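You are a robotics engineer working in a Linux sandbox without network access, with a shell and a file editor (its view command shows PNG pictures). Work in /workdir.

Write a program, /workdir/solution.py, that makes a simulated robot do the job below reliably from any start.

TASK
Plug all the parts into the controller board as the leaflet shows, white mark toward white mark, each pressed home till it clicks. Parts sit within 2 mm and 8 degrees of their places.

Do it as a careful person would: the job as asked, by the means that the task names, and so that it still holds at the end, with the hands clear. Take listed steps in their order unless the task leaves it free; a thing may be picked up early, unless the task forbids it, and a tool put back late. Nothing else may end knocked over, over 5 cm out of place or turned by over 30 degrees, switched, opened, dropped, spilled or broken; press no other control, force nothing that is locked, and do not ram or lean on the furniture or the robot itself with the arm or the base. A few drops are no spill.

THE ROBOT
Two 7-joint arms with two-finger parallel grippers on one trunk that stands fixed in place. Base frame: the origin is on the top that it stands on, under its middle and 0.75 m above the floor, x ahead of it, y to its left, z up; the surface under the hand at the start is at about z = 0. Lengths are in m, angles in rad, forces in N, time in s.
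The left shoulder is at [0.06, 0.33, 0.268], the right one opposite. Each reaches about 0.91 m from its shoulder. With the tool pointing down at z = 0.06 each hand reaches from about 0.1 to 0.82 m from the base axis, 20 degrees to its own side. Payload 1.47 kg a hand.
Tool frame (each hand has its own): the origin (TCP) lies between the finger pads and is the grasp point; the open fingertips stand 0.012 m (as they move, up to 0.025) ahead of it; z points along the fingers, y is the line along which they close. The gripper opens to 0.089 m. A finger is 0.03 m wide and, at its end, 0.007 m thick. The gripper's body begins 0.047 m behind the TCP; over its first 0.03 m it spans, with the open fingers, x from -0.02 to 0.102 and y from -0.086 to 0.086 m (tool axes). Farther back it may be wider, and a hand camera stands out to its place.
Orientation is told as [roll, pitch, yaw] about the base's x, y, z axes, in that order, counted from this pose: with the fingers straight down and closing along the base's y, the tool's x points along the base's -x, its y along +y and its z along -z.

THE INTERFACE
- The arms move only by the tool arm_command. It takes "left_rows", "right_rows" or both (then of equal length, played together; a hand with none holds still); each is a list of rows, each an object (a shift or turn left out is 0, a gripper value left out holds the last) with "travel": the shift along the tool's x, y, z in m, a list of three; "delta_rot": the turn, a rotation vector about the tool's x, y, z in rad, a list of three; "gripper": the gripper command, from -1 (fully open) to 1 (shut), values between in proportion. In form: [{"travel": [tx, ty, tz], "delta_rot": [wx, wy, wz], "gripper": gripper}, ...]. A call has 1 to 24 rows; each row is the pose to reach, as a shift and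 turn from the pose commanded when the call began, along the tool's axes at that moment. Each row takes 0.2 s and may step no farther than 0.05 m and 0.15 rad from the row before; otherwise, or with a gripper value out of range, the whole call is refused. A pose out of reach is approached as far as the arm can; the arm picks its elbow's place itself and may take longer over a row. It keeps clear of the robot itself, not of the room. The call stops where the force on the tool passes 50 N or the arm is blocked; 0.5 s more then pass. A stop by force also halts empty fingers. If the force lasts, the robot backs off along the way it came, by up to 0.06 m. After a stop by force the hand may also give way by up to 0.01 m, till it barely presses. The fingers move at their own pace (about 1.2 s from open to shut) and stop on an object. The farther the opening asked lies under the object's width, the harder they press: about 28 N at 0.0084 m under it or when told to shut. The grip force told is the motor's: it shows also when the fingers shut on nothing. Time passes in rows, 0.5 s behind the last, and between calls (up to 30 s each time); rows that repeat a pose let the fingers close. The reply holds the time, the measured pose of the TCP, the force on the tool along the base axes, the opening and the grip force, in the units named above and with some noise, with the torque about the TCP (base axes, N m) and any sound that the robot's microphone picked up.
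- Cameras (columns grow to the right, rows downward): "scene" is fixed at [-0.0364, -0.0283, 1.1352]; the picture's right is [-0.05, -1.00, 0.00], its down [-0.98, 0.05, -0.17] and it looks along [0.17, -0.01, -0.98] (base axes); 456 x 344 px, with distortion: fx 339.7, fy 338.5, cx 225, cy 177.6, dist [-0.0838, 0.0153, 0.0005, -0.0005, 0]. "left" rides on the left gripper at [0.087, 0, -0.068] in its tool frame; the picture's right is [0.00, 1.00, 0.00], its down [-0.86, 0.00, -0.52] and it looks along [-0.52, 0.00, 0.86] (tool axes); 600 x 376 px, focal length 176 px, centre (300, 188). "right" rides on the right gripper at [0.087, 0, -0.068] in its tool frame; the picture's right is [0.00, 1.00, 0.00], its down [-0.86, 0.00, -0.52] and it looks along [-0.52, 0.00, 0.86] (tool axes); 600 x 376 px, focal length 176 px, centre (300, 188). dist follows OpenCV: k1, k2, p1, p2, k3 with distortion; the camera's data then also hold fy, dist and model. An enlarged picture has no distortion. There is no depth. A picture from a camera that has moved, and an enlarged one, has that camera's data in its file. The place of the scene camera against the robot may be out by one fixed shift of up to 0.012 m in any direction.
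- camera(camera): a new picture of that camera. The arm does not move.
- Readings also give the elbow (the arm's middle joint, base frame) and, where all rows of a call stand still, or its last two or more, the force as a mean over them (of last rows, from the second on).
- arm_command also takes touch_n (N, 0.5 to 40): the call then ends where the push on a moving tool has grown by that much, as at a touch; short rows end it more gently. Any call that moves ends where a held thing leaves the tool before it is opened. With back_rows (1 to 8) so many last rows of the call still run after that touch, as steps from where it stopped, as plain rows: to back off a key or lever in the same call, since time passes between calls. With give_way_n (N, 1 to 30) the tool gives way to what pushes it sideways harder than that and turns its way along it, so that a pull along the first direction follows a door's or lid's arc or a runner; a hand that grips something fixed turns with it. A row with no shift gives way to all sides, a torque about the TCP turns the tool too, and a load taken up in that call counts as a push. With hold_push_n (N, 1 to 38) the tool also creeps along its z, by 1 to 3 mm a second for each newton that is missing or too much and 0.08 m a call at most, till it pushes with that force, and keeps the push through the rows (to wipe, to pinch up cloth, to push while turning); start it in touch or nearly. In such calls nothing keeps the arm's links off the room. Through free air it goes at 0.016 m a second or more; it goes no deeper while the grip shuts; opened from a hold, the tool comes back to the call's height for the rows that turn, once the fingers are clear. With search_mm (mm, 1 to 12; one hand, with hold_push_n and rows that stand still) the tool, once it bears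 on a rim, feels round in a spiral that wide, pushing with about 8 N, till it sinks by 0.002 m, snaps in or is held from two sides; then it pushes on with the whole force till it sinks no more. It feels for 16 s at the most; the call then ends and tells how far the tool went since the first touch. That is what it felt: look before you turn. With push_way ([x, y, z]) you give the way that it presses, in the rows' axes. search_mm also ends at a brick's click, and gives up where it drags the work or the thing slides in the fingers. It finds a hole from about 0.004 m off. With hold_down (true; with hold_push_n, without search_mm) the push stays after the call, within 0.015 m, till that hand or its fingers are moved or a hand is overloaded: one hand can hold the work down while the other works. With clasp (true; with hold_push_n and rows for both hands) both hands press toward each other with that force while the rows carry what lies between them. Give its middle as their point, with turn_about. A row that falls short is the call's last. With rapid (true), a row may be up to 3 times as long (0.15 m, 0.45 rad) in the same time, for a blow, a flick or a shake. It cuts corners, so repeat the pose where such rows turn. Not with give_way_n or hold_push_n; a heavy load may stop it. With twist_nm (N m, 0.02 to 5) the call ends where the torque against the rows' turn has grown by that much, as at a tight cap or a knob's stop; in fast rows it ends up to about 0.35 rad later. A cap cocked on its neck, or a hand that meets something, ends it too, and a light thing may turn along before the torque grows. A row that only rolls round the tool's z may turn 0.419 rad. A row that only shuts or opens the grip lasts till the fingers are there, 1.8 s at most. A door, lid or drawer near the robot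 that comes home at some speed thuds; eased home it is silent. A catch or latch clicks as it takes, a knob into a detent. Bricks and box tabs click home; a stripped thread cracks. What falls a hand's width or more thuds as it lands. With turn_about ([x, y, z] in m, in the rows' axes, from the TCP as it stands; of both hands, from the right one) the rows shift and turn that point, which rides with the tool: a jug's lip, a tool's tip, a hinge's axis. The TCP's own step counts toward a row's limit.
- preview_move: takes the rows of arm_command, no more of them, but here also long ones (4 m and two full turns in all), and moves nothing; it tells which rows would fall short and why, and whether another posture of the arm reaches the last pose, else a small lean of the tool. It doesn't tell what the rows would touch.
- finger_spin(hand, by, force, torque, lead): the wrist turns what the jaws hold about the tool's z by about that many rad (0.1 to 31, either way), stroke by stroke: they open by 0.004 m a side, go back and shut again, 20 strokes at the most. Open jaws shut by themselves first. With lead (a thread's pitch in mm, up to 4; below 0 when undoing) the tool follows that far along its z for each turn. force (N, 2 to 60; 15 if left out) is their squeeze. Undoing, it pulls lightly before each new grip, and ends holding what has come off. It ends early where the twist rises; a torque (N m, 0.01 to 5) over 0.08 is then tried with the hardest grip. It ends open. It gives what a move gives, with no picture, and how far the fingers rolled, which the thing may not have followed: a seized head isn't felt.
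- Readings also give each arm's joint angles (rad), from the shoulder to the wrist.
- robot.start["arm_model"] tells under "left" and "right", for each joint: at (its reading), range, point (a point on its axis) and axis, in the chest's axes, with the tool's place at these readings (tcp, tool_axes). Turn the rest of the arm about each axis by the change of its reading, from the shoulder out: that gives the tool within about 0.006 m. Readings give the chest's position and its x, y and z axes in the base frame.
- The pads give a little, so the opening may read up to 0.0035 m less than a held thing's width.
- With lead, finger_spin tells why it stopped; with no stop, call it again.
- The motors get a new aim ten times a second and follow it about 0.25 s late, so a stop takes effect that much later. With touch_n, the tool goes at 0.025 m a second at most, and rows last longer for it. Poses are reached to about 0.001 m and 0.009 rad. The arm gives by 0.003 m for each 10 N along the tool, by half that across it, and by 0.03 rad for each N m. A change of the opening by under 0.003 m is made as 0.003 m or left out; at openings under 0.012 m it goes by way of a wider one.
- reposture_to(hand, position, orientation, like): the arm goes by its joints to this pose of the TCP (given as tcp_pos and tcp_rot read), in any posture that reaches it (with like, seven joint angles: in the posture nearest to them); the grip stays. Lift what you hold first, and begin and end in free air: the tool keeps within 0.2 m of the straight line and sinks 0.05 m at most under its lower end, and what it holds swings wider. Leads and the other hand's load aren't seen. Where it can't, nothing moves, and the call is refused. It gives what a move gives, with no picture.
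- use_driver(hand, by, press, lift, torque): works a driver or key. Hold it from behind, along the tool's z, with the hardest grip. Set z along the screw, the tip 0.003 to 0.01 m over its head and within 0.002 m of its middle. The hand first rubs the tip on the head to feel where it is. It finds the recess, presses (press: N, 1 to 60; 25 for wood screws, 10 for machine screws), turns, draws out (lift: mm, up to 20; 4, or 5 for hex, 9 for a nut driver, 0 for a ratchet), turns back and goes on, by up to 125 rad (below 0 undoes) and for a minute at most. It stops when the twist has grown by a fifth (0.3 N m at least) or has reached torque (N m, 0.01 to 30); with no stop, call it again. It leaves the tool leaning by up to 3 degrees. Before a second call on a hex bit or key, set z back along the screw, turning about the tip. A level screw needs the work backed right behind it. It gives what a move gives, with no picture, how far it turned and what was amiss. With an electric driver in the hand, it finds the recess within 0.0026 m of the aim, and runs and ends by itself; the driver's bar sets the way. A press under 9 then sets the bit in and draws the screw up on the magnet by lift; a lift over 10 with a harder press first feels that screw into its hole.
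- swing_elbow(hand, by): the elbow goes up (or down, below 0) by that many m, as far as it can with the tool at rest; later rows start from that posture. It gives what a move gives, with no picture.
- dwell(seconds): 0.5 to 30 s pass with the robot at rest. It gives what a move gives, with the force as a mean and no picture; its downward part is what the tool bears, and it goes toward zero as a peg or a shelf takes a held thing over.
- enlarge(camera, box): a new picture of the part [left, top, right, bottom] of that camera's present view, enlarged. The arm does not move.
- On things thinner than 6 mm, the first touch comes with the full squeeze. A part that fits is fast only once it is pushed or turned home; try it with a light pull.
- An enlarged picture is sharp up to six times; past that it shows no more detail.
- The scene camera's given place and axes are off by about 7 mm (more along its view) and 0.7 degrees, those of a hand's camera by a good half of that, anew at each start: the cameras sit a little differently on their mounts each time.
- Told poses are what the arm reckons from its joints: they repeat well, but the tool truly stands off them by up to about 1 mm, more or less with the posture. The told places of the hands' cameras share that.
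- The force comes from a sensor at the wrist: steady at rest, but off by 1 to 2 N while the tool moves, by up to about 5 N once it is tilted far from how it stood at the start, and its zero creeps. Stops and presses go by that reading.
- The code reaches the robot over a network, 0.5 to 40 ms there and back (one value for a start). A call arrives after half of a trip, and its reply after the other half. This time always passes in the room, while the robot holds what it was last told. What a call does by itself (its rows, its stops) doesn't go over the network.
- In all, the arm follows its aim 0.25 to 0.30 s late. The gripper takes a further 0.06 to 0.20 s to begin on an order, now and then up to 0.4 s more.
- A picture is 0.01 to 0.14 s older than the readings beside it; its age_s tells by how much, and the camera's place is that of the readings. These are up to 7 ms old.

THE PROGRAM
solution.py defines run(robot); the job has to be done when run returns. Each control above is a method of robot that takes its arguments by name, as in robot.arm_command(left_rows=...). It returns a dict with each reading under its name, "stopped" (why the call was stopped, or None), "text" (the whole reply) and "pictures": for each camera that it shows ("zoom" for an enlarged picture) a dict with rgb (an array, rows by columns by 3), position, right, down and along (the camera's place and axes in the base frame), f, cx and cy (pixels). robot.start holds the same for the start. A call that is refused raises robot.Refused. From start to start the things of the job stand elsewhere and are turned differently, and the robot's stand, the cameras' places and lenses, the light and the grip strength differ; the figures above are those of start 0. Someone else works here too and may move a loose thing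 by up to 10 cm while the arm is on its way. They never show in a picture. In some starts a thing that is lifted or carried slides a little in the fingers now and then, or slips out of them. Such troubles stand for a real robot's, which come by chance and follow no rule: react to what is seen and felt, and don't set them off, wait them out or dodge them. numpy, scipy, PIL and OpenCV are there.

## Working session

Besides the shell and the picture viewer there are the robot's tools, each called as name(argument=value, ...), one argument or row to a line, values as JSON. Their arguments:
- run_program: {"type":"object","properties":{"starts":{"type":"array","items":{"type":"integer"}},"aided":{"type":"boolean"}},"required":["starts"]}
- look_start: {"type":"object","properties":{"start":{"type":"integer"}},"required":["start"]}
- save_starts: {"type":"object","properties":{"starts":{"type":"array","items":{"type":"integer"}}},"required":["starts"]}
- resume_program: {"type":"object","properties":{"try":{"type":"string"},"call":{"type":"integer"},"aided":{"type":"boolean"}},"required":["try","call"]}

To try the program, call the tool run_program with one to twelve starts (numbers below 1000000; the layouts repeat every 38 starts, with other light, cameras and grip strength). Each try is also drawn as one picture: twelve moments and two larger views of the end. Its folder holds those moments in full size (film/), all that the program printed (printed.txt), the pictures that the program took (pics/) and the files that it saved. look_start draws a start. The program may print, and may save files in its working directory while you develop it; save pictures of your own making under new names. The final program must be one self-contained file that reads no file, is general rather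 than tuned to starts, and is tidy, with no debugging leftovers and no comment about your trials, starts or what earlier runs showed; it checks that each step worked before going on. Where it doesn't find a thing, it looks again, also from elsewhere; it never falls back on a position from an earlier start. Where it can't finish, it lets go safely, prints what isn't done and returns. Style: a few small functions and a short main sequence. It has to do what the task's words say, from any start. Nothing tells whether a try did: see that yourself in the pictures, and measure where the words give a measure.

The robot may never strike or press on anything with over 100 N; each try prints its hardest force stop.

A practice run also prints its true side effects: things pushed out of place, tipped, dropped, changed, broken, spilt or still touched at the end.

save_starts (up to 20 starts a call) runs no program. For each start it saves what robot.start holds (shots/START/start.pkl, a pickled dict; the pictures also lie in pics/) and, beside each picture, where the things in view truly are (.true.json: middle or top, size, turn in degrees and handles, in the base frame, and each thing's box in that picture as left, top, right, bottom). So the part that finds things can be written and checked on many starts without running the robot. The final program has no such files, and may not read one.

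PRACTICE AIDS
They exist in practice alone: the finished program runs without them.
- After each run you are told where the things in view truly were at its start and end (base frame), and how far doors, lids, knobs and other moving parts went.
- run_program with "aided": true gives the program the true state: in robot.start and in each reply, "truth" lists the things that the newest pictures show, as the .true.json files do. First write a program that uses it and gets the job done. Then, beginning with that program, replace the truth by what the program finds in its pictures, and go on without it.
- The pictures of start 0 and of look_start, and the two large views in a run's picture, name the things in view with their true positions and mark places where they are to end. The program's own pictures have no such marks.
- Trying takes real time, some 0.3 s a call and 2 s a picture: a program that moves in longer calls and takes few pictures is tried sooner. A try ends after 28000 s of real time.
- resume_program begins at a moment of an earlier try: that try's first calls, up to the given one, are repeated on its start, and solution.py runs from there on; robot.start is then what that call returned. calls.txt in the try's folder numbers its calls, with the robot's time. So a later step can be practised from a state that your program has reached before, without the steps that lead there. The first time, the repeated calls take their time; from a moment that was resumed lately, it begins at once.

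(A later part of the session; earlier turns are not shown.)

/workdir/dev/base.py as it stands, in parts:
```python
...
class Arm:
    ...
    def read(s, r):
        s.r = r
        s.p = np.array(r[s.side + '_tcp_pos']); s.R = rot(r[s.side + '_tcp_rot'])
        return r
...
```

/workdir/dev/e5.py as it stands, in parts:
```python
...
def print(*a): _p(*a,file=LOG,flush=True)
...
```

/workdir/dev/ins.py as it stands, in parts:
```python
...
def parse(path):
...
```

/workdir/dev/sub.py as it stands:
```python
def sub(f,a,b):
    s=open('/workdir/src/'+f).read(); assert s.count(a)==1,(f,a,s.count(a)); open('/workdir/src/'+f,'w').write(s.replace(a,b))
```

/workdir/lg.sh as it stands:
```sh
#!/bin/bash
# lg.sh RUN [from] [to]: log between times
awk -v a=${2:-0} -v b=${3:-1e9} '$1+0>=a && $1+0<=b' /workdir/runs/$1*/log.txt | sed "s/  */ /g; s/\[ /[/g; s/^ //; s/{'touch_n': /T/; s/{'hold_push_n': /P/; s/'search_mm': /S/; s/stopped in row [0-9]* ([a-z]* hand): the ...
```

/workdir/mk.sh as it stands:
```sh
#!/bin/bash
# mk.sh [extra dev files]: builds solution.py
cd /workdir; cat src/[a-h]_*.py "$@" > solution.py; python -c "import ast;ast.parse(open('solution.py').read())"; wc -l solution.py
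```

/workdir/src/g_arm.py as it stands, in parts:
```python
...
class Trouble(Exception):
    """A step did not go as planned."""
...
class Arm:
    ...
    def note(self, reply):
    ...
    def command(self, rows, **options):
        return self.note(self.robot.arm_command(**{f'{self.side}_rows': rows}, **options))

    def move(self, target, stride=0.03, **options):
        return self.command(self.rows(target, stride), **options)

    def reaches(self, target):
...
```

run_program(
  starts=[124,135,114,130],
  aided=true,
)

```text
start 124: the program ran to its end; ended at 618 s after 360 calls; force stops 0; side effects: none; picture: runs/034_start124/film.png
truly, at the start (base frame, m): plug-in relay middle [0.445, 0.404, 0.016], turned -77.0 degrees; plug-in relay middle [0.278, 0.43, 0.016], turned -4.0 degrees; plug-in relay middle [0.502, -0.231, 0.011], turned 50.0 degrees; smoothing capacitor middle [0.39, -0.007, 0.016], turned 44.0 degrees; smoothing capacitor middle [0.33, -0.118, 0.016], turned 113.0 degrees; two-way terminal plug middle [0.382, 0.472, 0.013], turned -37.0 degrees; three-way terminal plug middle [0.241, 0.582, 0.013], turned -61.0 degrees; four-way terminal plug middle [0.489, -0.102, 0.008], turned 10.0 degrees; yellow plug-in fuse middle [0.298, -0.007, 0.01], turned -156.0 degrees; red plug-in fuse middle [0.137, -0.182, 0.005], turned 46.0 degrees; motor driver module middle [0.328, 0.624, 0.013], turned 35.0 degrees; motor driver module middle [0.172, 0.494, 0.008], turned 121.0 degrees; processor module middle [0.15, 0.052, 0.008], turned -138.0 degrees; plug-in buzzer middle [0.435, -0.06, 0.015], turned -106.0 degrees; display module middle [0.162, 0.167, 0.01], turned -50.0 degrees; orange pointer knob middle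 [0.132, -0.096, 0.009], turned 153.0 degrees
truly, at the end (base frame, m): plug-in relay middle [0.356, -0.059, 0.016], turned 0.0 degrees; plug-in relay middle [0.32, 0.54, 0.016], turned -49.0 degrees; plug-in relay middle [0.356, 0.33, 0.038], turned -90.0 degrees; smoothing capacitor middle [0.39, -0.007, 0.016], turned 44.0 degrees; smoothing capacitor middle [0.33, -0.118, 0.016], turned 113.0 degrees; two-way terminal plug middle [0.382, 0.472, 0.013], turned -37.0 degrees; three-way terminal plug middle [0.241, 0.582, 0.013], turned -61.0 degrees; four-way terminal plug middle [0.489, -0.102, 0.008], turned 10.0 degrees; yellow plug-in fuse middle [0.298, -0.007, 0.01], turned -156.0 degrees; red plug-in fuse middle [0.412, 0.108, 0.036], turned 90.0 degrees; motor driver module middle [0.328, 0.624, 0.013], turned 35.0 degrees; motor driver module middle [0.172, 0.494, 0.008], turned 121.0 degrees; processor module middle [0.15, 0.052, 0.008], turned -138.0 degrees; plug-in buzzer middle [0.435, -0.06, 0.015], turned -106.0 degrees; display module middle [0.162, 0.167, 0.01], turned -50.0 degrees; orange pointer knob middle [0.132, -0.096, 0.009], turned 153.0 degrees

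start 135: the program ran to its end; ended at 606 s after 356 calls; force stops 0; side effects: none; picture: runs/034_start135/film.png
truly, at the start (base frame, m): plug-in relay middle [0.494, 0.34, 0.012], turned -177.0 degrees; plug-in relay middle [0.27, 0.332, 0.016], turned -43.0 degrees; plug-in relay middle [0.487, -0.179, 0.011], turned 82.0 degrees; smoothing capacitor middle [0.395, -0.078, 0.016], turned -3.0 degrees; smoothing capacitor middle [0.322, -0.203, 0.016], turned -124.0 degrees; two-way terminal plug middle [0.458, 0.559, 0.008], turned 127.0 degrees; three-way terminal plug middle [0.26, 0.465, 0.013], turned -56.0 degrees; four-way terminal plug middle [0.439, -0.138, 0.013], turned 104.0 degrees; yellow plug-in fuse middle [0.488, -0.012, 0.005], turned 76.0 degrees; red plug-in fuse middle [0.174, -0.171, 0.005], turned 89.0 degrees; motor driver module middle [0.333, 0.417, 0.013], turned 20.0 degrees; motor driver module middle [0.229, 0.516, 0.013], turned 92.0 degrees; processor module middle [0.245, -0.095, 0.013], turned -90.0 degrees; plug-in buzzer middle [0.345, -0.147, 0.015], turned -59.0 degrees; display module middle [0.139, 0.247, 0.009], turned -176.0 degrees; orange pointer knob middle [0.353, 0.366, 0.014], turned 113.0 degrees
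truly, at the end (base frame, m): plug-in relay middle [0.494, 0.34, 0.012], turned -177.0 degrees; plug-in relay middle [0.27, 0.332, 0.016], turned -43.0 degrees; plug-in relay middle [0.487, -0.179, 0.011], turned 82.0 degrees; smoothing capacitor middle [0.396, -0.078, 0.016], turned -3.0 degrees; smoothing capacitor middle [0.322, -0.204, 0.016], turned -124.0 degrees; two-way terminal plug middle [0.458, 0.559, 0.008], turned 127.0 degrees; three-way terminal plug middle [0.412, 0.18, 0.033], turned -90.0 degrees; four-way terminal plug middle [0.439, -0.138, 0.013], turned 104.0 degrees; yellow plug-in fuse middle [0.412, 0.062, 0.036], turned 89.0 degrees; red plug-in fuse middle [0.174, -0.171, 0.005], turned 89.0 degrees; motor driver module middle [0.333, 0.417, 0.013], turned 20.0 degrees; motor driver module middle [0.229, 0.516, 0.013], turned 92.0 degrees; processor module middle [0.245, -0.095, 0.013], turned -90.0 degrees; plug-in buzzer middle [0.345, -0.147, 0.015], turned -59.0 degrees; display module middle [0.139, 0.247, 0.009], turned -176.0 degrees; orange pointer knob middle [0.353, 0.366, 0.014], turned 113.0 degrees
a part has slipped out of the fingers

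start 114: the program ran to its end; ended at 363 s after 243 calls; force stops 0; side effects: none; picture: runs/034_start114/film.png
truly, at the start (base frame, m): plug-in relay middle [0.393, 0.216, 0.016], turned 5.0 degrees; plug-in relay middle [0.282, 0.244, 0.016], turned 30.0 degrees; plug-in relay middle [0.439, -0.232, 0.016], turned 134.0 degrees; smoothing capacitor middle [0.386, -0.195, 0.016], turned 159.0 degrees; smoothing capacitor middle [0.304, -0.344, 0.016], turned -68.0 degrees; two-way terminal plug middle [0.489, 0.408, 0.008], turned 18.0 degrees; three-way terminal plug middle [0.252, 0.394, 0.013], turned 35.0 degrees; four-way terminal plug middle [0.3, -0.238, 0.013], turned -154.0 degrees; yellow plug-in fuse middle [0.496, -0.115, 0.005], turned -171.0 degrees; red plug-in fuse middle [0.203, -0.413, 0.009], turned -24.0 degrees; motor driver module middle [0.297, 0.514, 0.008], turned -144.0 degrees; motor driver module middle [0.357, 0.281, 0.013], turned -129.0 degrees; processor module middle [0.061, -0.145, 0.008], turned -83.0 degrees; plug-in buzzer middle [0.372, -0.305, 0.015], turned 76.0 degrees; display module middle [0.224, 0.242, 0.014], turned -117.0 degrees; orange pointer knob middle [0.227, -0.252, 0.014], turned -179.0 degrees
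truly, at the end (base frame, m): plug-in relay middle [0.393, 0.216, 0.016], turned 5.0 degrees; plug-in relay middle [0.282, 0.244, 0.016], turned 30.0 degrees; plug-in relay middle [0.439, -0.232, 0.016], turned 134.0 degrees; smoothing capacitor middle [0.358, -0.035, 0.038], turned -91.0 degrees; smoothing capacitor middle [0.11, -0.232, 0.011], turned -30.0 degrees; two-way terminal plug middle [0.489, 0.408, 0.008], turned 18.0 degrees; three-way terminal plug middle [0.252, 0.394, 0.013], turned 35.0 degrees; four-way terminal plug middle [0.3, -0.238, 0.013], turned -154.0 degrees; yellow plug-in fuse middle [0.496, -0.115, 0.005], turned -171.0 degrees; red plug-in fuse middle [0.203, -0.413, 0.009], turned -24.0 degrees; motor driver module middle [0.297, 0.514, 0.008], turned -144.0 degrees; motor driver module middle [0.357, 0.281, 0.013], turned -129.0 degrees; processor module middle [0.061, -0.145, 0.008], turned -83.0 degrees; plug-in buzzer middle [0.372, -0.305, 0.015], turned 76.0 degrees; display module middle [0.252, 0.1, 0.03], turned -90.0 degrees; orange pointer knob middle [0.227, -0.252, 0.014], turned -179.0 degrees

start 130: the program ran to its end; ended at 433 s after 289 calls; force stops 1, the hardest at 50 N; side effects: none; picture: runs/034_start130/film.png
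truly, at the start (base frame, m): plug-in relay middle [0.347, 0.15, 0.016], turned -129.0 degrees; plug-in relay middle [0.306, 0.127, 0.016], turned -2.0 degrees; plug-in relay middle [0.443, -0.398, 0.016], turned 36.0 degrees; smoothing capacitor middle [0.379, -0.269, 0.016], turned -94.0 degrees; smoothing capacitor middle [0.257, -0.553, 0.011], turned 13.0 degrees; two-way terminal plug middle [0.37, 0.326, 0.013], turned -96.0 degrees; three-way terminal plug middle [0.269, 0.195, 0.013], turned 92.0 degrees; four-way terminal plug middle [0.489, -0.473, 0.008], turned 68.0 degrees; yellow plug-in fuse middle [0.48, -0.291, 0.009], turned 87.0 degrees; red plug-in fuse middle [0.125, -0.462, 0.005], turned 30.0 degrees; motor driver module middle [0.309, 0.388, 0.008], turned -147.0 degrees; motor driver module middle [0.283, 0.242, 0.013], turned 121.0 degrees; plug-in buzzer middle [0.363, -0.456, 0.015], turned 152.0 degrees; display module middle [0.124, 0.105, 0.009], turned -12.0 degrees; orange pointer knob middle [0.253, -0.34, 0.014], turned 163.0 degrees; orange pointer knob middle [0.374, 0.246, 0.014], turned -104.0 degrees
truly, at the end (base frame, m): plug-in relay middle [0.347, 0.15, 0.016], turned -129.0 degrees; plug-in relay middle [0.306, 0.127, 0.016], turned -2.0 degrees; plug-in relay middle [0.443, -0.398, 0.016], turned 36.0 degrees; smoothing capacitor middle [0.379, -0.272, 0.016], turned -94.0 degrees; smoothing capacitor middle [0.257, -0.553, 0.011], turned 13.0 degrees; two-way terminal plug middle [0.37, 0.326, 0.013], turned -96.0 degrees; three-way terminal plug middle [0.269, 0.195, 0.013], turned 92.0 degrees; four-way terminal plug middle [0.489, -0.473, 0.008], turned 68.0 degrees; yellow plug-in fuse middle [0.48, -0.291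, 0.009], turned 87.0 degrees; red plug-in fuse middle [0.125, -0.462, 0.005], turned 30.0 degrees; motor driver module middle [0.518, 0.38, 0.008], turned 179.0 degrees; motor driver module middle [0.303, 0.03, 0.032], turned -90.0 degrees; processor module middle [0.303, -0.102, 0.029], turned -90.0 degrees; plug-in buzzer middle [0.363, -0.456, 0.015], turned 152.0 degrees; display module middle [0.124, 0.105, 0.009], turned -12.0 degrees; orange pointer knob middle [0.253, -0.34, 0.014], turned 163.0 degrees
```

```bash
cd /workdir; for s in 124 135 114 130; do echo "== $s"; W=165 ./lg.sh 034_start$s | grep -v REFUSED | grep -E "SEEK|FOUND|FILLED|!! (adv|sur|sea)| PLAN|TAKE|PLACED|force|blocked|body" | awk '/PLACED/{f=9} f>0{print; f--; next} /FILLED|force|!!|blocked/{print}'; done
```

```text
== 124
127.3 PLACED [-12.3 -116.6 5. ]
135.3 PLAN 6.4s red fuse left c 16.6 w 31.0 ([-16.4 -130.5 30.4] tilt 15 yaw 150) -> spot ([257.1 -71.7 36.1] tilt 15 yaw 30)
149.1 PLAN 2.1s red fuse left c 14.7 w 31.0 ([-16.9 -131.2 30.4] tilt 15 yaw 152) -> spot ([257.1 -71.7 36.1] tilt 15 yaw 30)
149.1 TAKE red fuse
172.3 PLAN 0.3s red fuse right c 6.8 w 27.5 ([255.6 -62.3 32.6] tilt -57 yaw 120) -> SEAT ([389.5 107. 46.6] tilt 30 yaw -0)
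192.9 PLAN 0.4s red fuse right c 6.4 w 27.5 ([255.1 -62.1 32.6] tilt -57 yaw 117) -> SEAT ([389.5 107. 46.6] tilt 30 yaw -0)
200.6 PLAN 0.3s red fuse right c 4.8 w 27.5 ([255.4 -62.5 32.6] tilt -57 yaw 118) -> SEAT ([389.5 107. 46.6] tilt 30 yaw -0)
200.6 TAKE red fuse
254.9 FILLED red fuse cpu 109 04:43 True
300.6 PLACED [68.4 205.5 11. ]
308.4 PLAN 18.0s relay right c 16.5 w 28.0 ([495.4 -237.2 31.1] tilt 30 yaw 47) -> spot ([277.5 -70. 35.8] tilt -44 yaw 0)
335.3 PLAN 9.2s relay right c 14.3 w 28.0 ([504.6 -230.5 26.9] tilt -0 yaw 53) -> spot ([261.5 -72.6 31.9] tilt -0 yaw -60)
351.0 PLAN 5.9s relay right c 12.8 w 28.0 ([502.9 -230.5 26.9] tilt -0 yaw 51) -> spot ([261.5 -72.6 31.9] tilt -0 yaw -60)
351.0 TAKE relay
378.8 PLAN 16.3s relay left c 15.7 w 28.0 ([282.8 428.1 35. ] tilt 15 yaw 177) -> spot ([321.7 537. 35. ] tilt 15 yaw 120)
416.7 PLAN 3.1s relay left c 15.1 w 33.5 ([275.6 432. 35.8] tilt 30 yaw -94) -> spot ([322.8 541.6 35.8] tilt 30 yaw -150)
428.2 PLAN 1.5s relay left c 12.9 w 33.5 ([278.2 432.9 35.8] tilt 30 yaw -94) -> spot ([322.8 541.6 35.8] tilt 30 yaw -150)
428.2 TAKE relay
610.8 FILLED relay cpu 221 04:52 True
== 135
169.0 PLACED [190.5 -350. 5. ]
175.5 PLAN 6.0s yellow fuse right c 18.0 w 27.5 ([182. -350. 31.2] tilt 40 yaw -180) -> spot ([482.8 -364.8 32.1] tilt 37 yaw 120)
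186.6 PLAN 3.1s yellow fuse right c 15.8 w 27.5 ([186. -349.2 31.2] tilt 40 yaw -179) -> spot ([482.8 -364.8 32.1] tilt 37 yaw 120)
186.6 TAKE yellow fuse
207.6 PLAN 0.3s yellow fuse right c 7.2 w 27.5 ([475.6 -352.3 27.6] tilt -57 yaw 120) -> SEAT ([389.6 63.8 46.6] tilt 30 yaw 0)
224.1 PLAN 0.2s yellow fuse right c 7.2 w 27.5 ([474.2 -349.5 27.6] tilt -57 yaw 120) -> SEAT ([389.6 63.8 46.6] tilt 30 yaw 0)
232.7 PLAN 0.3s yellow fuse right c 5.4 w 27.5 ([472.9 -350.1 27.6] tilt -57 yaw 120) -> SEAT ([389.6 63.8 46.6] tilt 30 yaw 0)
232.7 TAKE yellow fuse
288.0 FILLED yellow fuse cpu 117 04:44 True
322.3 !! advance Barred ([-21.5 92.7 31.6] tilt 30 yaw -60)
347.3 !! advance Barred ([-32.9 111.7 30.9] tilt 30 yaw -30)
384.6 PLACED [-30.3 105.9 7.5]
395.4 PLAN 19.2s 3-way plug right c 19.2 w 23.7 ([-16.7 105.6 30.1] tilt 15 yaw -120) -> spot ([405.6 -223.3 35.1] tilt 15 yaw 150)
421.3 PLAN 4.9s 3-way plug right c 16.3 w 23.7 ([-17.8 106.7 30.1] tilt 15 yaw -120) -> spot ([405.6 -223.3 35.1] tilt 15 yaw 150)
421.3 TAKE 3-way plug
445.4 PLAN 0.5s 3-way plug right c 10.7 w 23.6 ([389.1 -238.8 32.5] tilt -60 yaw -120) -> spot ([417.4 -230. 38.6] tilt 30 yaw 150)
460.7 PLAN 0.7s 3-way plug right c 10.8 w 23.6 ([387.1 -238.5 32.5] tilt -60 yaw -119) -> spot ([417.4 -230. 38.6] tilt 30 yaw 150)
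470.1 PLAN 0.8s 3-way plug right c 9.0 w 23.6 ([386.7 -238.4 32.5] tilt -60 yaw -120) -> spot ([417.4 -230. 38.6] tilt 30 yaw 150)
470.1 TAKE 3-way plug
491.8 PLAN 0.1s 3-way plug right c 1.0 w 23.6 ([394.8 -217. 36.6] tilt -0 yaw -30) -> SEAT ([404.6 181.1 52.6] tilt -0 yaw 0)
524.1 !! advance Trouble a part has slipped out of the fingers
598.5 FILLED 3-way plug cpu 182 04:50 True
== 114
112.0 PLACED [118.9 -214.6 10.9]
118.3 PLAN 8.1s capacitor right c 14.1 w 21.8 ([387.9 -188. 36.1] tilt -37 yaw 70) -> spot ([267.7 -190. 36.6] tilt 37 yaw 180)
141.8 PLAN 3.8s capacitor right c 13.8 w 21.8 ([389. -188.9 36.1] tilt -37 yaw 69) -> spot ([267.7 -190. 36.6] tilt 37 yaw 180)
153.0 PLAN 0.9s capacitor right c 12.2 w 21.8 ([387.7 -188.7 36.1] tilt -37 yaw 69) -> spot ([267.7 -190. 36.6] tilt 37 yaw -180)
153.0 TAKE capacitor
174.5 PLAN 0.4s capacitor left c 1.0 w 21.8 ([237.9 -190. 34.2] tilt 0 yaw -0) -> SEAT ([345.7 -34.7 50.2] tilt 0 yaw -0)
195.1 PLAN 0.7s capacitor left c 0.5 w 21.8 ([257.3 -177.7 34.2] tilt -0 yaw 88) -> SEAT ([369.8 -34.8 50.2] tilt -0 yaw -0)
201.4 PLAN 0.4s capacitor left c -1.0 w 21.8 ([256.1 -178.2 34.2] tilt -0 yaw 90) -> SEAT ([369.8 -34.8 50.2] tilt -0 yaw -0)
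201.4 TAKE capacitor
256.6 FILLED capacitor cpu 123 04:43 True
290.0 PLACED [110. 0. 0.]
296.7 PLAN 0.0s display right c 7.9 w 57.5 ([129.2 -0. 32.6] tilt -20 yaw -0) -> SEAT ([272.2 99.7 53.6] tilt -20 yaw 0)
312.7 PLAN 0.1s display right c 7.5 w 57.5 ([130.2 1. 32.6] tilt -20 yaw -0) -> SEAT ([272.2 99.7 53.6] tilt -20 yaw 0)
321.8 PLAN 0.0s display right c 5.9 w 57.5 ([129.4 1.4 32.6] tilt -20 yaw -0) -> SEAT ([272.2 99.7 53.6] tilt -20 yaw 0)
321.8 TAKE display
354.7 FILLED display cpu 135 04:45 True
== 130
86.1 !! advance Barred ([276.3 252.7 35.5] tilt 20 yaw -59)
249.8 FILLED motor driver cpu 123 04:43 True
264.0 !! advance Barred ([129.4 -225.8 32.6] tilt 20 yaw -138)
272.4 !! advance Barred ([135. -220.8 32.8] tilt -40 yaw 42)
310.2 PLACED [20. -220. 0.]
319.3 PLAN 2.4s processor right c 15.3 w 27.0 ([6.1 -212. 32.8] tilt 40 yaw -30) -> spot ([333.9 -388. 37.8] tilt 40 yaw 150)
319.3 !! advance Barred ([6.1 -212. 32.8] tilt 40 yaw -30)
319.3 PLAN 0.4s processor right c 16.2 w 27.0 ([0.9 -209. 32.8] tilt -40 yaw 150) -> spot ([331. -360.9 37.8] tilt -40 yaw 60)
332.9 PLAN 1.1s processor right c 13.8 w 27.0 ([4.3 -210.9 32.8] tilt -40 yaw 151) -> spot ([328. -366.1 37.8] tilt -40 yaw 60)
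332.9 TAKE processor
356.1 PLAN 0.1s processor right c 3.6 w 27.0 ([321.3 -377.8 37.6] tilt 20 yaw -120) -> SEAT ([303.7 -99.2 53.6] tilt 20 yaw -90)
369.9 PLAN 0.1s processor right c 3.6 w 27.0 ([321. -377. 37.6] tilt 20 yaw -121) -> SEAT ([303.7 -99.2 53.6] tilt 20 yaw -90)
377.3 PLAN 0.1s processor right c 2.0 w 27.0 ([320.8 -378.5 37.6] tilt 20 yaw -120) -> SEAT ([303.7 -99.2 53.6] tilt 20 yaw -90)
424.8 #285 r [303.6 -102.5 62.1] F [1.1 0.6 0.3] w 0.0 P20} stopped in row 3 (right hand): the force on the tool passed its limit at 50 N (the readings are from afte
426.0 FILLED processor cpu 148 04:47 True
```

```bash
cd /workdir && ./mk.sh && (python -m pyflakes solution.py 2>&1 | head); awk 'length>120' solution.py | wc -l; python - <<'E'
import ast,re
s=open('solution.py').read(); t=ast.parse(s)
names=[n.name for n in ast.walk(t) if isinstance(n,(ast.FunctionDef,ast.ClassDef))]+[x.id for n in t.body if isinstance(n,ast.Assign) for x in ast.walk(n.targets[0]) if isinstance(x,ast.Name)]+[a.name for n in t.body if isinstance(n,ast.ImportFrom) for a in n.names]
print('unused',[n for n in set(names) if len(re.findall(r'\b'+n+r'\b',s))<2])
print(re.findall(r'.*\b(?:open\(|truth|pickle|imwrite|print\().*',s))
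E
cat src/d_view.py; sed -n 1,228p src/e_find.py; sed -n 305,372p src/e_find.py
```

```text
1750 solution.py
python3.13: No module named pyflakes
0
unused ['run']
['                print(trouble)', "        print('Not plugged in:', ', '.join(left_over))"]
# ---------------------------------------------------------------- pictures and the board

class View:
    """A hand camera's picture; the camera's told place is corrected by the arm's calibration."""

    def __init__(self, arm, picture, rgb):
        self.arm, self.rgb, self.focal, self.opening = arm, rgb, picture['f'], arm.width
        self.centre = np.array([picture['cx'], picture['cy']]) - 0.5
        axes = Rotation.from_matrix(np.array([picture[name] for name in ('right', 'down', 'along')]).T)
        self.told = pose(picture['position'], axes.as_matrix())

    @cached_property
    def smooth(self):
        return cv2.GaussianBlur(self.rgb, (0, 0), 0.7)

    def camera(self):
        return self.told @ self.arm.mount

    def project(self, points):
        seen = apply(np.linalg.inv(self.camera()), points)
        return seen[..., :2] / np.maximum(seen[..., 2:], 0.01) * self.focal + self.centre

    def hit(self, pixels, height):
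        """Where the rays of these pixels meet a level plane."""
        camera = self.camera()
        rays = (pixels - self.centre) / self.focal @ camera[:3, :2].T + camera[:3, 2]
        return camera[:3, 3] + rays * (height - camera[2, 3]) / np.minimum(rays[..., 2:], -0.01)

    def sample(self, points):
        """The colours seen at a sheet of points; black outside the picture and behind the gripper."""
        pixels = self.project(points).astype(np.float32)
        rgb = cv2.remap(self.smooth, pixels, None, cv2.INTER_LINEAR)
        aside = np.abs(pixels[..., 0] - self.centre[0]) / self.focal - 3 * self.opening
        down = (pixels[..., 1] - self.centre[1]) / self.focal
        rgb[(down > 0.72) | (down > 0.08 + self.opening / 2) & (aside > 0) & (aside < 0.12 + down)] = 0
        return rgb


MARKS = MM * np.array([(x, y, 0) for x, row in (
    (70.1, (110, 60, 5)), (6.2, (110, 60, 10)), (10.4, (-55, -110)), (-43.7, (110, 60)), (-45.3, (-22,)),
    (-97.4, (80,)), (-90.8, (-25, -95))) for y in row])
SCREWS = list(product((-0.089, 0.089), (-0.134, 0.134)))
BOARD_SIZE, BOARD_TOP = np.array([0.22, 0.31]), 0.017


def find_marks(view, slack):
    """The pixels at the middles of white patches that measure 10 x 4 mm, give or take a share."""
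    scale = view.focal / (view.camera()[2, 3] - BOARD_TOP)
    kernel = np.ones((int(0.006 * scale) * 2 + 1,) * 2, np.uint8)
    bright = cv2.morphologyEx(cv2.GaussianBlur(view.rgb, (0, 0), 0.7).min(2), cv2.MORPH_TOPHAT, kernel)
    peak = cv2.dilate(bright, np.ones((int(0.0012 * scale) * 2 + 3,) * 2, np.uint8))
    _, labels, stats, _ = cv2.connectedComponentsWithStats(((bright > peak // 2) & (peak > 35)).astype(np.uint8))
    found = []
    for label, (left, top, width, height, area) in enumerate(stats):
        if area > 16 and max(width, height) < 0.025 * scale:
            pixels = np.argwhere(labels[top:top + height, left:left + width] == label)[:, ::-1] + (left, top)
            points = view.hit(pixels, BOARD_TOP)
            short, long = np.sqrt(12 * np.abs(np.linalg.eigvalsh(np.cov(points[:, :2].T))))
            if abs(short / 0.0046 - 1) < 0.12 + slack and abs(long / 0.0104 - 1) < slack:
                found.append(view.project(points.mean(0)))
    return np.array(found).reshape(-1, 2)


def match_marks(view, pixels, board):
    """Pair the found pixels with those of the board's marks that their sockets don't hide."""
    gaps = np.linalg.norm(view.hit(pixels, board[2, 3])[:, None] - apply(board, MARKS), axis=2)
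    camera = apply(np.linalg.inv(board), view.camera()[:3, 3])
    found, marks = np.nonzero((gaps < 0.004) & (camera[0] < MARKS[:, 0] + 0.15 * camera[2]))
    return view, pixels[found], MARKS[marks]


def find_board(view, pixels):
    """The board's pose that puts the most of its marks on found ones, or None."""
    seen, marks = view.hit(pixels, BOARD_TOP)[:, :2] @ [1, 1j], MARKS[:, :2] @ [1, 1j]
    a, b, c, d = np.indices((len(seen),) * 2 + (len(marks),) * 2).reshape(4, -1)
    spin = (seen[a] - seen[b]) / (marks[c] - marks[d] + 1e-9)
    likely = (c < d) & (np.abs(marks[c] - marks[d]) > 0.07) & (np.abs(np.abs(spin) - 1) < 0.12)
    spin, middle = spin[likely], (seen[a] - spin * marks[c])[likely]
    counts = [np.clip(1 - (np.abs(seen[:, None] - m - s * marks).min(0) / 0.003) ** 2, 0, 1).sum()
              for s, m in zip(spin, middle)]
    if max(counts, default=0) < 5.2:
        return None
    spin, middle, camera = spin[np.argmax(counts)], middle[np.argmax(counts)], view.camera()[:3, 3]
    return pose(camera + ((middle.real, middle.imag, BOARD_TOP) - camera) / abs(spin), turn(2, np.angle(spin)))


def nudged(frame, change):
    """A pose changed by (x, y, yaw)."""
    return pose(frame[:3, 3] + (*change[:2], 0), turn(2, change[2]) @ frame[:3, :3])


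def mark_errors(matches, board):
    return np.concatenate([(view.hit(pixels, board[2, 3]) - apply(board, marks))[:, :2].ravel()
                           for view, pixels, marks in matches]) / (0.2 * MM)


def calibrate(arm, views, board):
    """Fit the camera's mount and the board's pose to the marks in several views; give that pose, or None."""
    def errors(values):
        arm.mount = pose(values[:3], Rotation.from_rotvec(values[3:6]).as_matrix())
        return np.r_[mark_errors(matches, nudged(board, values[6:])), values[:3] / 0.008, values[3:6] / 0.015]

    values = np.zeros(9)
    for slack in (0.2, 0.1):
        sightings = [(view, find_marks(view, slack)) for view in views]
        matches = [match_marks(view, pixels, seen) for view, pixels in sightings
                   if (seen := find_board(view, pixels)) is not None]
        if len(matches) < 3:
            return None
        values = least_squares(errors, values, loss='soft_l1', x_scale=0.001).x
        errors(values)
    return nudged(board, values[6:])


def sight_board(view, board, point):
    """The board's pose corrected by the marks in a view, most by those near a point; None if they are too few."""
    def errors(values):
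        return np.r_[weights * mark_errors([matched], nudged(board, values)), values[2] / 0.01]

    pixels = find_marks(view, 0.15)
    if (seen := find_board(view, pixels)) is not None:
        board = raised(seen, BOARD_TOP - seen[2, 3])
    matched = match_marks(view, pixels, board)
    distances = np.linalg.norm(apply(board, matched[2]) - point, axis=1)
    if len(distances) < 2 and not (distances < 0.03).any():
        return None
    weights = np.repeat(1 / np.hypot(1, distances / 0.05), 2)
    return nudged(board, least_squares(errors, np.zeros(3), loss='soft_l1', x_scale=0.001).x)


# ---------------------------------------------------------------- telling colours

def ramp(value, zero, one):
    return np.minimum(np.maximum((value - zero) / (one - zero), 0), 1)


def disc(radius):
    return cv2.getStructuringElement(cv2.MORPH_ELLIPSE, (2 * radius + 1,) * 2)


def white_balance(view, board):
    """The camera's colour cast, taken from the grey tray on both sides of the board."""
    spots = grid(np.r_[-0.1:0.1:0.004], np.r_[-0.35:-0.17:0.004, 0.17:0.35:0.004], [-0.012])[:, :, 0]
    rgb = view.sample(apply(board, spots))
    grey = np.median(rgb[rgb.any(2)], axis=0)
    return grey / grey.mean()


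def surround(values, grain):
    """The median of values from 0 to 1.7 over a hand's width round each point of a flat picture."""
    coarse = cv2.resize(np.uint8(150 * values), None, fx=grain / 0.005, fy=grain / 0.005, interpolation=cv2.INTER_AREA)
    return cv2.resize(cv2.medianBlur(coarse, 25), values.shape[::-1]) / np.float32(150)


def chroma(rgb):
    """The strength of colours, which glare leaves as it is."""
    return np.sqrt(np.ptp(rgb ** 2.2, axis=-1))


def board_green(view, board):
    """The strength of the board's own green in a view."""
    rgb = view.sample(apply(board, sheet(np.r_[BOARD_SIZE, 0] / -2, BOARD_SIZE // 0.005, 0.005))) / view.arm.cast / 255
    greens = chroma(rgb)[(rgb.argmax(2) == 1) & (np.ptp(rgb, axis=2) > 0.1)]
    return np.median(greens) if len(greens) else 0


def read_colours(rgb, grain, backdrop):
    """How much each point of a flat picture looks like each colour, like the tray and like the table (0 to 1).

    Green counts only where it is stronger than what is round it and than that of a backdrop.
    """
    hue, saturation, value = cv2.split(cv2.cvtColor(rgb, cv2.COLOR_RGB2HSV))
    tinted, shown = ramp(saturation, 0.07, 0.15), value > 0
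    as_tray = np.where(shown, value * (1 + 0.38 * tinted), np.median(value[shown]) if shown.any() else 0.5)
    light, strength = np.maximum(surround(as_tray, grain), 0.15), chroma(rgb)
    bright, glaring = value / light, np.clip(0.95 / light, 1.06, 1.25)
    vivid = ramp(saturation, 0.1, 0.2) * ramp(saturation * bright, 0.04, 0.09)
    looks = {name: vivid * ramp(np.abs((hue - own + 180) % 360 - 180), 19, 9) for name, own in HUES.items()}
    looks['green'] *= np.maximum(ramp(saturation * bright, 0.25, 0.36), ramp(saturation, 0.4, 0.52))
    looks['green'] *= ramp(strength / (np.maximum(surround(strength, grain), 1.1 * backdrop) + 0.01), 1.05, 1.3)
    looks['white'] = ramp(saturation, 0.18, 0.08) * ramp(bright, (1 + glaring) / 2, glaring)
    looks['black'] = ramp(bright, 0.85, 0.55) * ramp(saturation * bright, 0.09, 0.04)
    looks['tray'] = (1 - tinted) * ramp(bright, 0.55, 0.85) * (1 - looks['white'])
    looks['table'] = tinted * ramp(np.abs(hue - 142), 40, 25) * ramp(bright, 0.2, 0.35) * (1 - looks['green'])
    for name, channel, operation in ('mark', rgb.min(2), cv2.MORPH_TOPHAT), ('hole', value, cv2.MORPH_BLACKHAT):
        looks[name] = ramp(cv2.morphologyEx(channel / light, operation, disc(int(0.0045 / grain))), 0.05, 0.25)
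    pale = np.maximum(ramp(saturation, 0.5, 0.3), looks['yellow'])
    looks['mark'] = np.maximum(looks['mark'] * pale, 0.35 * looks['white'])
    return {name: share * shown for name, share in looks.items()} | {'shown': shown}


def colour_scores(looks):
    """What a point adds to a match if the part shows this or that of COLOURS there."""
    white, black, tray, table = (looks[name] for name in ('white', 'black', 'tray', 'table'))
    coloured, plain = np.max([looks[name] for name in HUES], axis=0), 0.3 * white - 0.7 * (tray + table)
    return np.stack([0 * white, *(1.4 * looks[name] - 0.4 * coloured + plain for name in HUES),
                     black - 0.6 * coloured - 0.7 * table - 0.35 * tray,
                     0.7 * white + 0.2 * black - 0.6 * coloured - 0.7 * table - 0.1 * tray,
                     *(coloured + plain + 2.6 * looks[name] - 0.8 for name in ('mark', 'hole'))]).astype(np.float32)


def edge_scores(rgb, grain):
    """What an outline adds to a match where it passes between two rows, and between two columns."""
    smooth = np.sqrt(cv2.GaussianBlur(rgb, (0, 0), max(0.3 * MM / grain, 0.6)))
    steps = np.array([np.abs(np.roll(smooth, -1, axis) - smooth).max(2) for axis in (0, 1)]) * MM / grain
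    shown = cv2.erode(np.uint8(rgb.any(2)), disc(3))
    return (steps / (np.hypot(*steps) + 0.05) - 0.2) * shown * 4 * MM / grain


# ---------------------------------------------------------------- matching shapes to pictures

# The board's pose, and the corners and tints of the things that are known to be there.
Known = namedtuple('Known', 'board things')


class Patch:
    """What one view shows round a point, laid flat at that point's height and freed of its colour cast.

    Within the outlines of known things, only other tints than their own count as seen.
    """

    def __init__(self, view, point, grain, known, size=(0.112, 0.112)):
        self.eye, self.grain, self.corner = view.camera()[:3, 3], grain, point - np.r_[size, 0] / 2
        self.shape, self.sharp = np.rint(np.divide(size, grain)).astype(int), grain < 0.5 * MM
        self.weight = (grain / MM) ** 2 * (self.eye[2] - point[2]) / np.linalg.norm(self.eye - point)
        self.rgb = np.float32(view.sample(sheet(self.corner, self.shape, grain)) / view.arm.cast / 255)
        backdrop, self.novel = np.zeros(self.shape, np.float32), np.ones(self.shape, np.float32)
        covered, window = self.cover(rectangle(known.board, BOARD_SIZE))
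        backdrop[window] = covered * board_green(view, known.board)
        looks = read_colours(self.rgb, grain, backdrop)
        for corners, tints in known.things:
            covered, window = self.cover(corners)
            own, other = (np.max([looks[name][window] * (name in names) for name in HUES], axis=0)
                          for names in (tints, HUES.keys() - tints))
            self.novel[window] *= np.maximum(1 - covered, other - own)
        self.looks = {name: share * self.novel for name, share in looks.items()}

    @cached_property
    def scores(self):
        return colour_scores(self.looks), edge_scores(self.rgb, self.grain) * self.novel

    def canvas(self, points):
        """A blank canvas round where some points show, its window in the patch, and the points on it in 1/16 cells."""
        rays = points - self.eye
        flat = (self.eye + rays * (self.corner[2] - self.eye[2]) / rays[:, 2:] - self.corner)[:, :2] / self.grain
        low, high = np.clip([flat.min(0) - 3, flat.max(0) + 4], [[0], [1]], [self.shape - 1, self.shape]).astype(int)
        return np.zeros(high - low, np.uint8), tuple(map(slice, low, high)), np.int32((flat - low)[:, ::-1] * 16)

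    def cover(self, points):
        """Which cells of a window lie within the outline of some points or just beside it, and that window."""
        canvas, window, outline = self.canvas(points)
        cv2.fillConvexPoly(canvas, cv2.convexHull(outline), 1, shift=4)
        return cv2.dilate(canvas, disc(int(MM / self.grain))), window

    def draw(self, kind, placed):
        """The number of the face that the part, so placed, shows at each point of a window, and that window."""
        canvas, window, corners = self.canvas(apply(placed, kind.corners))
        eye = (self.eye - placed[:3, 3]) @ placed[:3, :3]
        facing = ((eye - kind.corners[kind.ends[:-1]]) * kind.normals).sum(1) >= 0
        for face in np.argsort(-np.abs(kind.levels - eye[2]), kind='stable'):
            if facing[face]:
                outline = cv2.convexHull(corners[kind.ends[face]:kind.ends[face + 1]])
                cv2.fillConvexPoly(canvas, outline, int(face) + 1, shift=4)
        return canvas, (slice(None), *window)

    def score(self, kind, placed, edges):
        """What speaks for the part being so placed, less what speaks against it, in square mm; edges have a weight.

        A patch that isn't sharp may miss the marks on a part's top, so it favours the part being the right way up.
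        """
        canvas, window = self.draw(kind, placed)
        areas, (across, along) = (scores[window] for scores in self.scores)
        total = np.take_along_axis(areas, kind.colours[canvas][None], 0).sum()
        if edges:
            total += edges * (across[:-1][np.diff(canvas, axis=0) > 0].sum() + along[:, :-1][np.diff(canvas) > 0].sum())
        return self.weight * total - 30 * (placed[2, 2] < -0.7 and not self.sharp)

    def belief(self, kind, placed):
        """How well the part, so placed, matches and stands out from what is round it; 1 means plainly there."""
        inside, (canvas, window) = np.zeros(self.shape, np.uint8), self.draw(kind, placed)
        inside[window[1:]] = canvas
        ring = np.greater(*(cv2.dilate(inside, disc(int(width / self.grain))) > 0 for width in (0.006, 0.002)))
        clutter = np.max([self.looks[name][ring] for name in HUES if name != 'green'], axis=0).sum()
        telling = max(self.novel[inside > 0].sum() / (np.count_nonzero(inside) + 1), 0.35)
        return self.score(kind, placed, 1) / (kind.area * telling) - 2 * clutter / (self.looks['shown'][ring].sum() + 1)


def lowest(cost, count, step, enough):
    """The minimum near zero of a function of so many values, sought in steps till the gain is small enough."""
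    return minimize(cost, np.zeros(count), method='Nelder-Mead', options={
        'initial_simplex': step * np.eye(count + 1, count, -1), 'xatol': step / 10, 'fatol': enough})


def refine(kind, patches, start, step, uneven=False, edges=True):
    """The best matching pose near a start, and its score; on uneven ground the part may also rise and lean."""
    middle = apply(start, kind.middle)

    def moved(values):
        x, y, yaw, z, *lean = np.r_[values, np.zeros(3)][:6] * MM
        rotation = Rotation.from_rotvec(50 * np.r_[lean, yaw]).as_matrix()
        return pose(middle + (x, y, z), rotation) @ pose(-middle) @ start

    def cost(values):
        scores = [patch.score(kind, moved(values), edges * (2 if patch.sharp else 1)) for patch in patches]
        return 0.6 * (values[3:] ** 2).sum() - np.mean(scores)

    found = lowest(cost, 6 if uneven else 3, step, 10)
    return -found.fun, moved(found.x)


def aim_mark(kind, view, placed, slack=0):
    """An upright round part's pose, within so many mm, that lays its top's patches on a view's edges; or None."""
    def cost(values):
        light = np.sqrt(view.sample(apply(nudged(placed, values * (MM, MM, 0.1)), pairs)).min(2), dtype=float)
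        return -np.abs(np.diff(light)).sum()

    pairs = [point + 0.3 * MM * np.cross(end - start, [UP, -UP]) / np.linalg.norm(end - start)
             for colour, corners, normal in kind.faces if colour != kind.colour and normal[2] > 0
             for start, end in pairwise([*corners, corners[0]])
             for point in np.linspace(start, end, int(np.linalg.norm(end - start) / (0.3 * MM)))]
    steps = np.arange(-slack, slack + 0.1, 0.5)
    start = min(grid(steps, steps, steps[::2] / 2).reshape(-1, 3), key=cost)
    best = start + lowest(lambda values: cost(start + values), 3, 0.4, 1).x
    if min(cost(best + (0, 0, yaw)) for yaw in (-1.4, 1.4)) > cost(best) + 35:
        return nudged(placed, best * (MM, MM, 0.1))


def match(kind, patches, spot, floor):
    """The ways in which a part may rest with its telling colour over a spot: (score, pose), best first."""
    def spun(rest, over, count):
        rotations = turn(2, np.arange(count) * 2 * np.pi / count) @ rest
        return [kind.resting(rotation, *(over - rotation @ (kind.spot - kind.middle))[:2], floor)
                for rotation in rotations]

    def best_turns(rest, over):
        scores = [(sum(patch.score(kind, guess, 0) for patch in patches), guess) for guess in spun(rest, over, 24)]
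        return [guess for _, guess in distinct(kind, scores)]

    rough = []
    for rest in kind.rests:
        _, centred = refine(kind, patches, best_turns(rest, spot)[0], 4, edges=False)
        guesses = best_turns(rest, apply(centred, kind.spot))[:12 if kind.round else 3]
        rough += [refine(kind, patches, guess, 2, edges=kind.round) for guess in guesses]
    fine = distinct(kind, [refine(kind, patches, placed, 1.5) for _, placed in best_first(rough)[:6]])
    return distinct(kind, fine + [refine(kind, patches, guess, 2) for (_, placed), count in zip(fine, (4, 2))
                                  for guess in spun(placed[:3, :3], apply(placed, kind.spot), count)[1:]])


def best_first(scored):
    return sorted(scored, key=lambda entry: -entry[0])


def distinct(kind, matches):
    kept = []
    for score, placed in best_first(matches):
        if not any(kind.alike(placed, other) for _, other in kept):
            kept.append((score, placed))
    return kept

def colour_maps(views, colours, height, known):
    """How much each second cell shows of some colours, if no view shows bare ground; steep views count most."""
    shares, total, bare = dict.fromkeys(colours, 0), 1e-6, 0
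    for view in views:
        rays = np.float32(sheet(CORNER + height * UP - view.camera()[:3, 3], np.array(CELLS) // 2, 2 * MM))
        looks, weight = overview(view, height, known), (rays[..., 2] / np.linalg.norm(rays, axis=2)) ** 4
        for colour in colours:
            shares[colour] += weight * looks[colour]
        total += weight * np.maximum(looks['shown'], 0.2)
        bare = np.maximum(bare, cv2.erode(looks['table'] + looks['tray'], disc(1)))
        del looks
    return {colour: cv2.GaussianBlur(share / total * (1 - 0.7 * bare), (0, 0), 3) for colour, share in shares.items()}


def colour_spots(views, colours, allowed, height, known):
    """The middles of the blobs of some colours at about a height."""
    for colour, blobs in colour_maps(views, colours, height, known).items():
        peaks = np.argwhere((blobs == cv2.dilate(blobs, disc(9))) & (blobs > 0.1) & allowed[::2, ::2])
        for peak in sorted(peaks, key=lambda peak: -blobs[tuple(peak)])[:10]:
            near = np.clip(peak + grid(*[np.arange(-12, 13)] * 2).reshape(-1, 2), 0, np.subtract(blobs.shape, 1))
            middle = np.average(near, 0, np.maximum(blobs[tuple(near.T)] - blobs[tuple(peak)] / 2, 0))
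            yield colour, CORNER + (*(2 * MM * middle), height)


def nearest_patches(views, spot, known):
    """The patches round a spot of the three nearest views that show it."""
    clear = [view for view in views if view.sample(sheet(spot - (0.01, 0.01, 0), (2, 2), 0.02)).any(2).all()]
    clear.sort(key=lambda view: np.linalg.norm(view.camera()[:3, 3] - spot))
    return [Patch(view, spot, 0.7 * MM, known) for view in clear[:3]]


class Part:
    """A part as last seen: its pose, how much better that matched than others, the views of it and how many were close.

    Its visits are the poses in which a hand has set out to take it.
    """

    def __init__(self, kind, placed):
        self.kind, self.pose, self.margin, self.patches, self.looks, self.visits = kind, placed, 0, [], 0, []

    def middle(self):
        return apply(self.pose, self.kind.middle)

    def corners(self):
        return apply(self.pose, self.kind.corners)

    def near(self, other, distance=0.024):
        return np.linalg.norm((self.middle() - other.middle())[:2]) < distance


def share_out(sightings, kinds):
    """One part for each of the listed kinds, so chosen among (score, part) that they match best in all."""
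    sites = {}
    for score, part in best_first(sightings):
        site = sites.setdefault(next((first for first in sites if part.near(first)), part), {})
        site.setdefault(part.kind, (score, part))
    table = [[site.get(kind, (0, None)) for kind in kinds] for site in sites.values()]
    scores = np.reshape([[score for score, _ in row] for row in table], (len(table), len(kinds)))
    return [table[i][j][1] for i, j in zip(*linear_sum_assignment(-scores)) if scores[i, j]]


class Bench:
    """The map of what stands on the table, the board and the parts as last seen, and where the arms can come down."""

    def __init__(self, ground, slopes, level, board, seated):
        self.ground, self.slopes, self.level, self.seated = ground, slopes, level, seated
        self.loose, self.descents = [], {}
```

```bash
cd /workdir && cat > /tmp/e3.py <<'E'
exec(open('dev/sub.py').read())
sub('g_arm.py', """        return self.note(self.robot.arm_command(**{f'{self.side}_rows': rows}, **options))
""", """        try:
            return self.note(self.robot.arm_command(**{f'{self.side}_rows': rows}, **options))
        except self.robot.Refused as refusal:
            raise Trouble(refusal) from None
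""")
E
python /tmp/e3.py && ./mk.sh && rm -rf /tmp/src_035 && cp -r src /tmp/src_035 && timeout 60 python -c "import solution; print('ok', solution.run)"; rm -rf __pycache__; tail -12 solution.py; ps aux --sort=-%cpu | head -4 | cut -c1-150; df -h /workdir | tail -1
```

```text
1753 solution.py
ok <function run at 0x7f31e3ac3e20>
                return


def run(robot):
    job = Job(robot)
    for socket in 2 * SOCKETS:
        if socket not in job.seated:
            job.fill(socket)
    with suppress(Trouble):
        job.bring(None, None)
    if left_over := [socket.kind.name for socket in SOCKETS if socket not in job.seated]:
        print('Not plugged in:', ', '.join(left_over))
USER       PID %CPU %MEM    VSZ   RSS TTY      STAT START   TIME COMMAND
root      6730  0.9  0.0      0     0 ?        I    00:04   2:45 [kdamond.0]
root         1  0.8  0.3  66132 13984 ?        S<Ll Jan02   3:55 /process_api --firecracker-init --addr 0.0.0.0:2024 --max-ws-buffer-size 32768 --bloc
/dev/vda        252G   16G   66G  20% /
```

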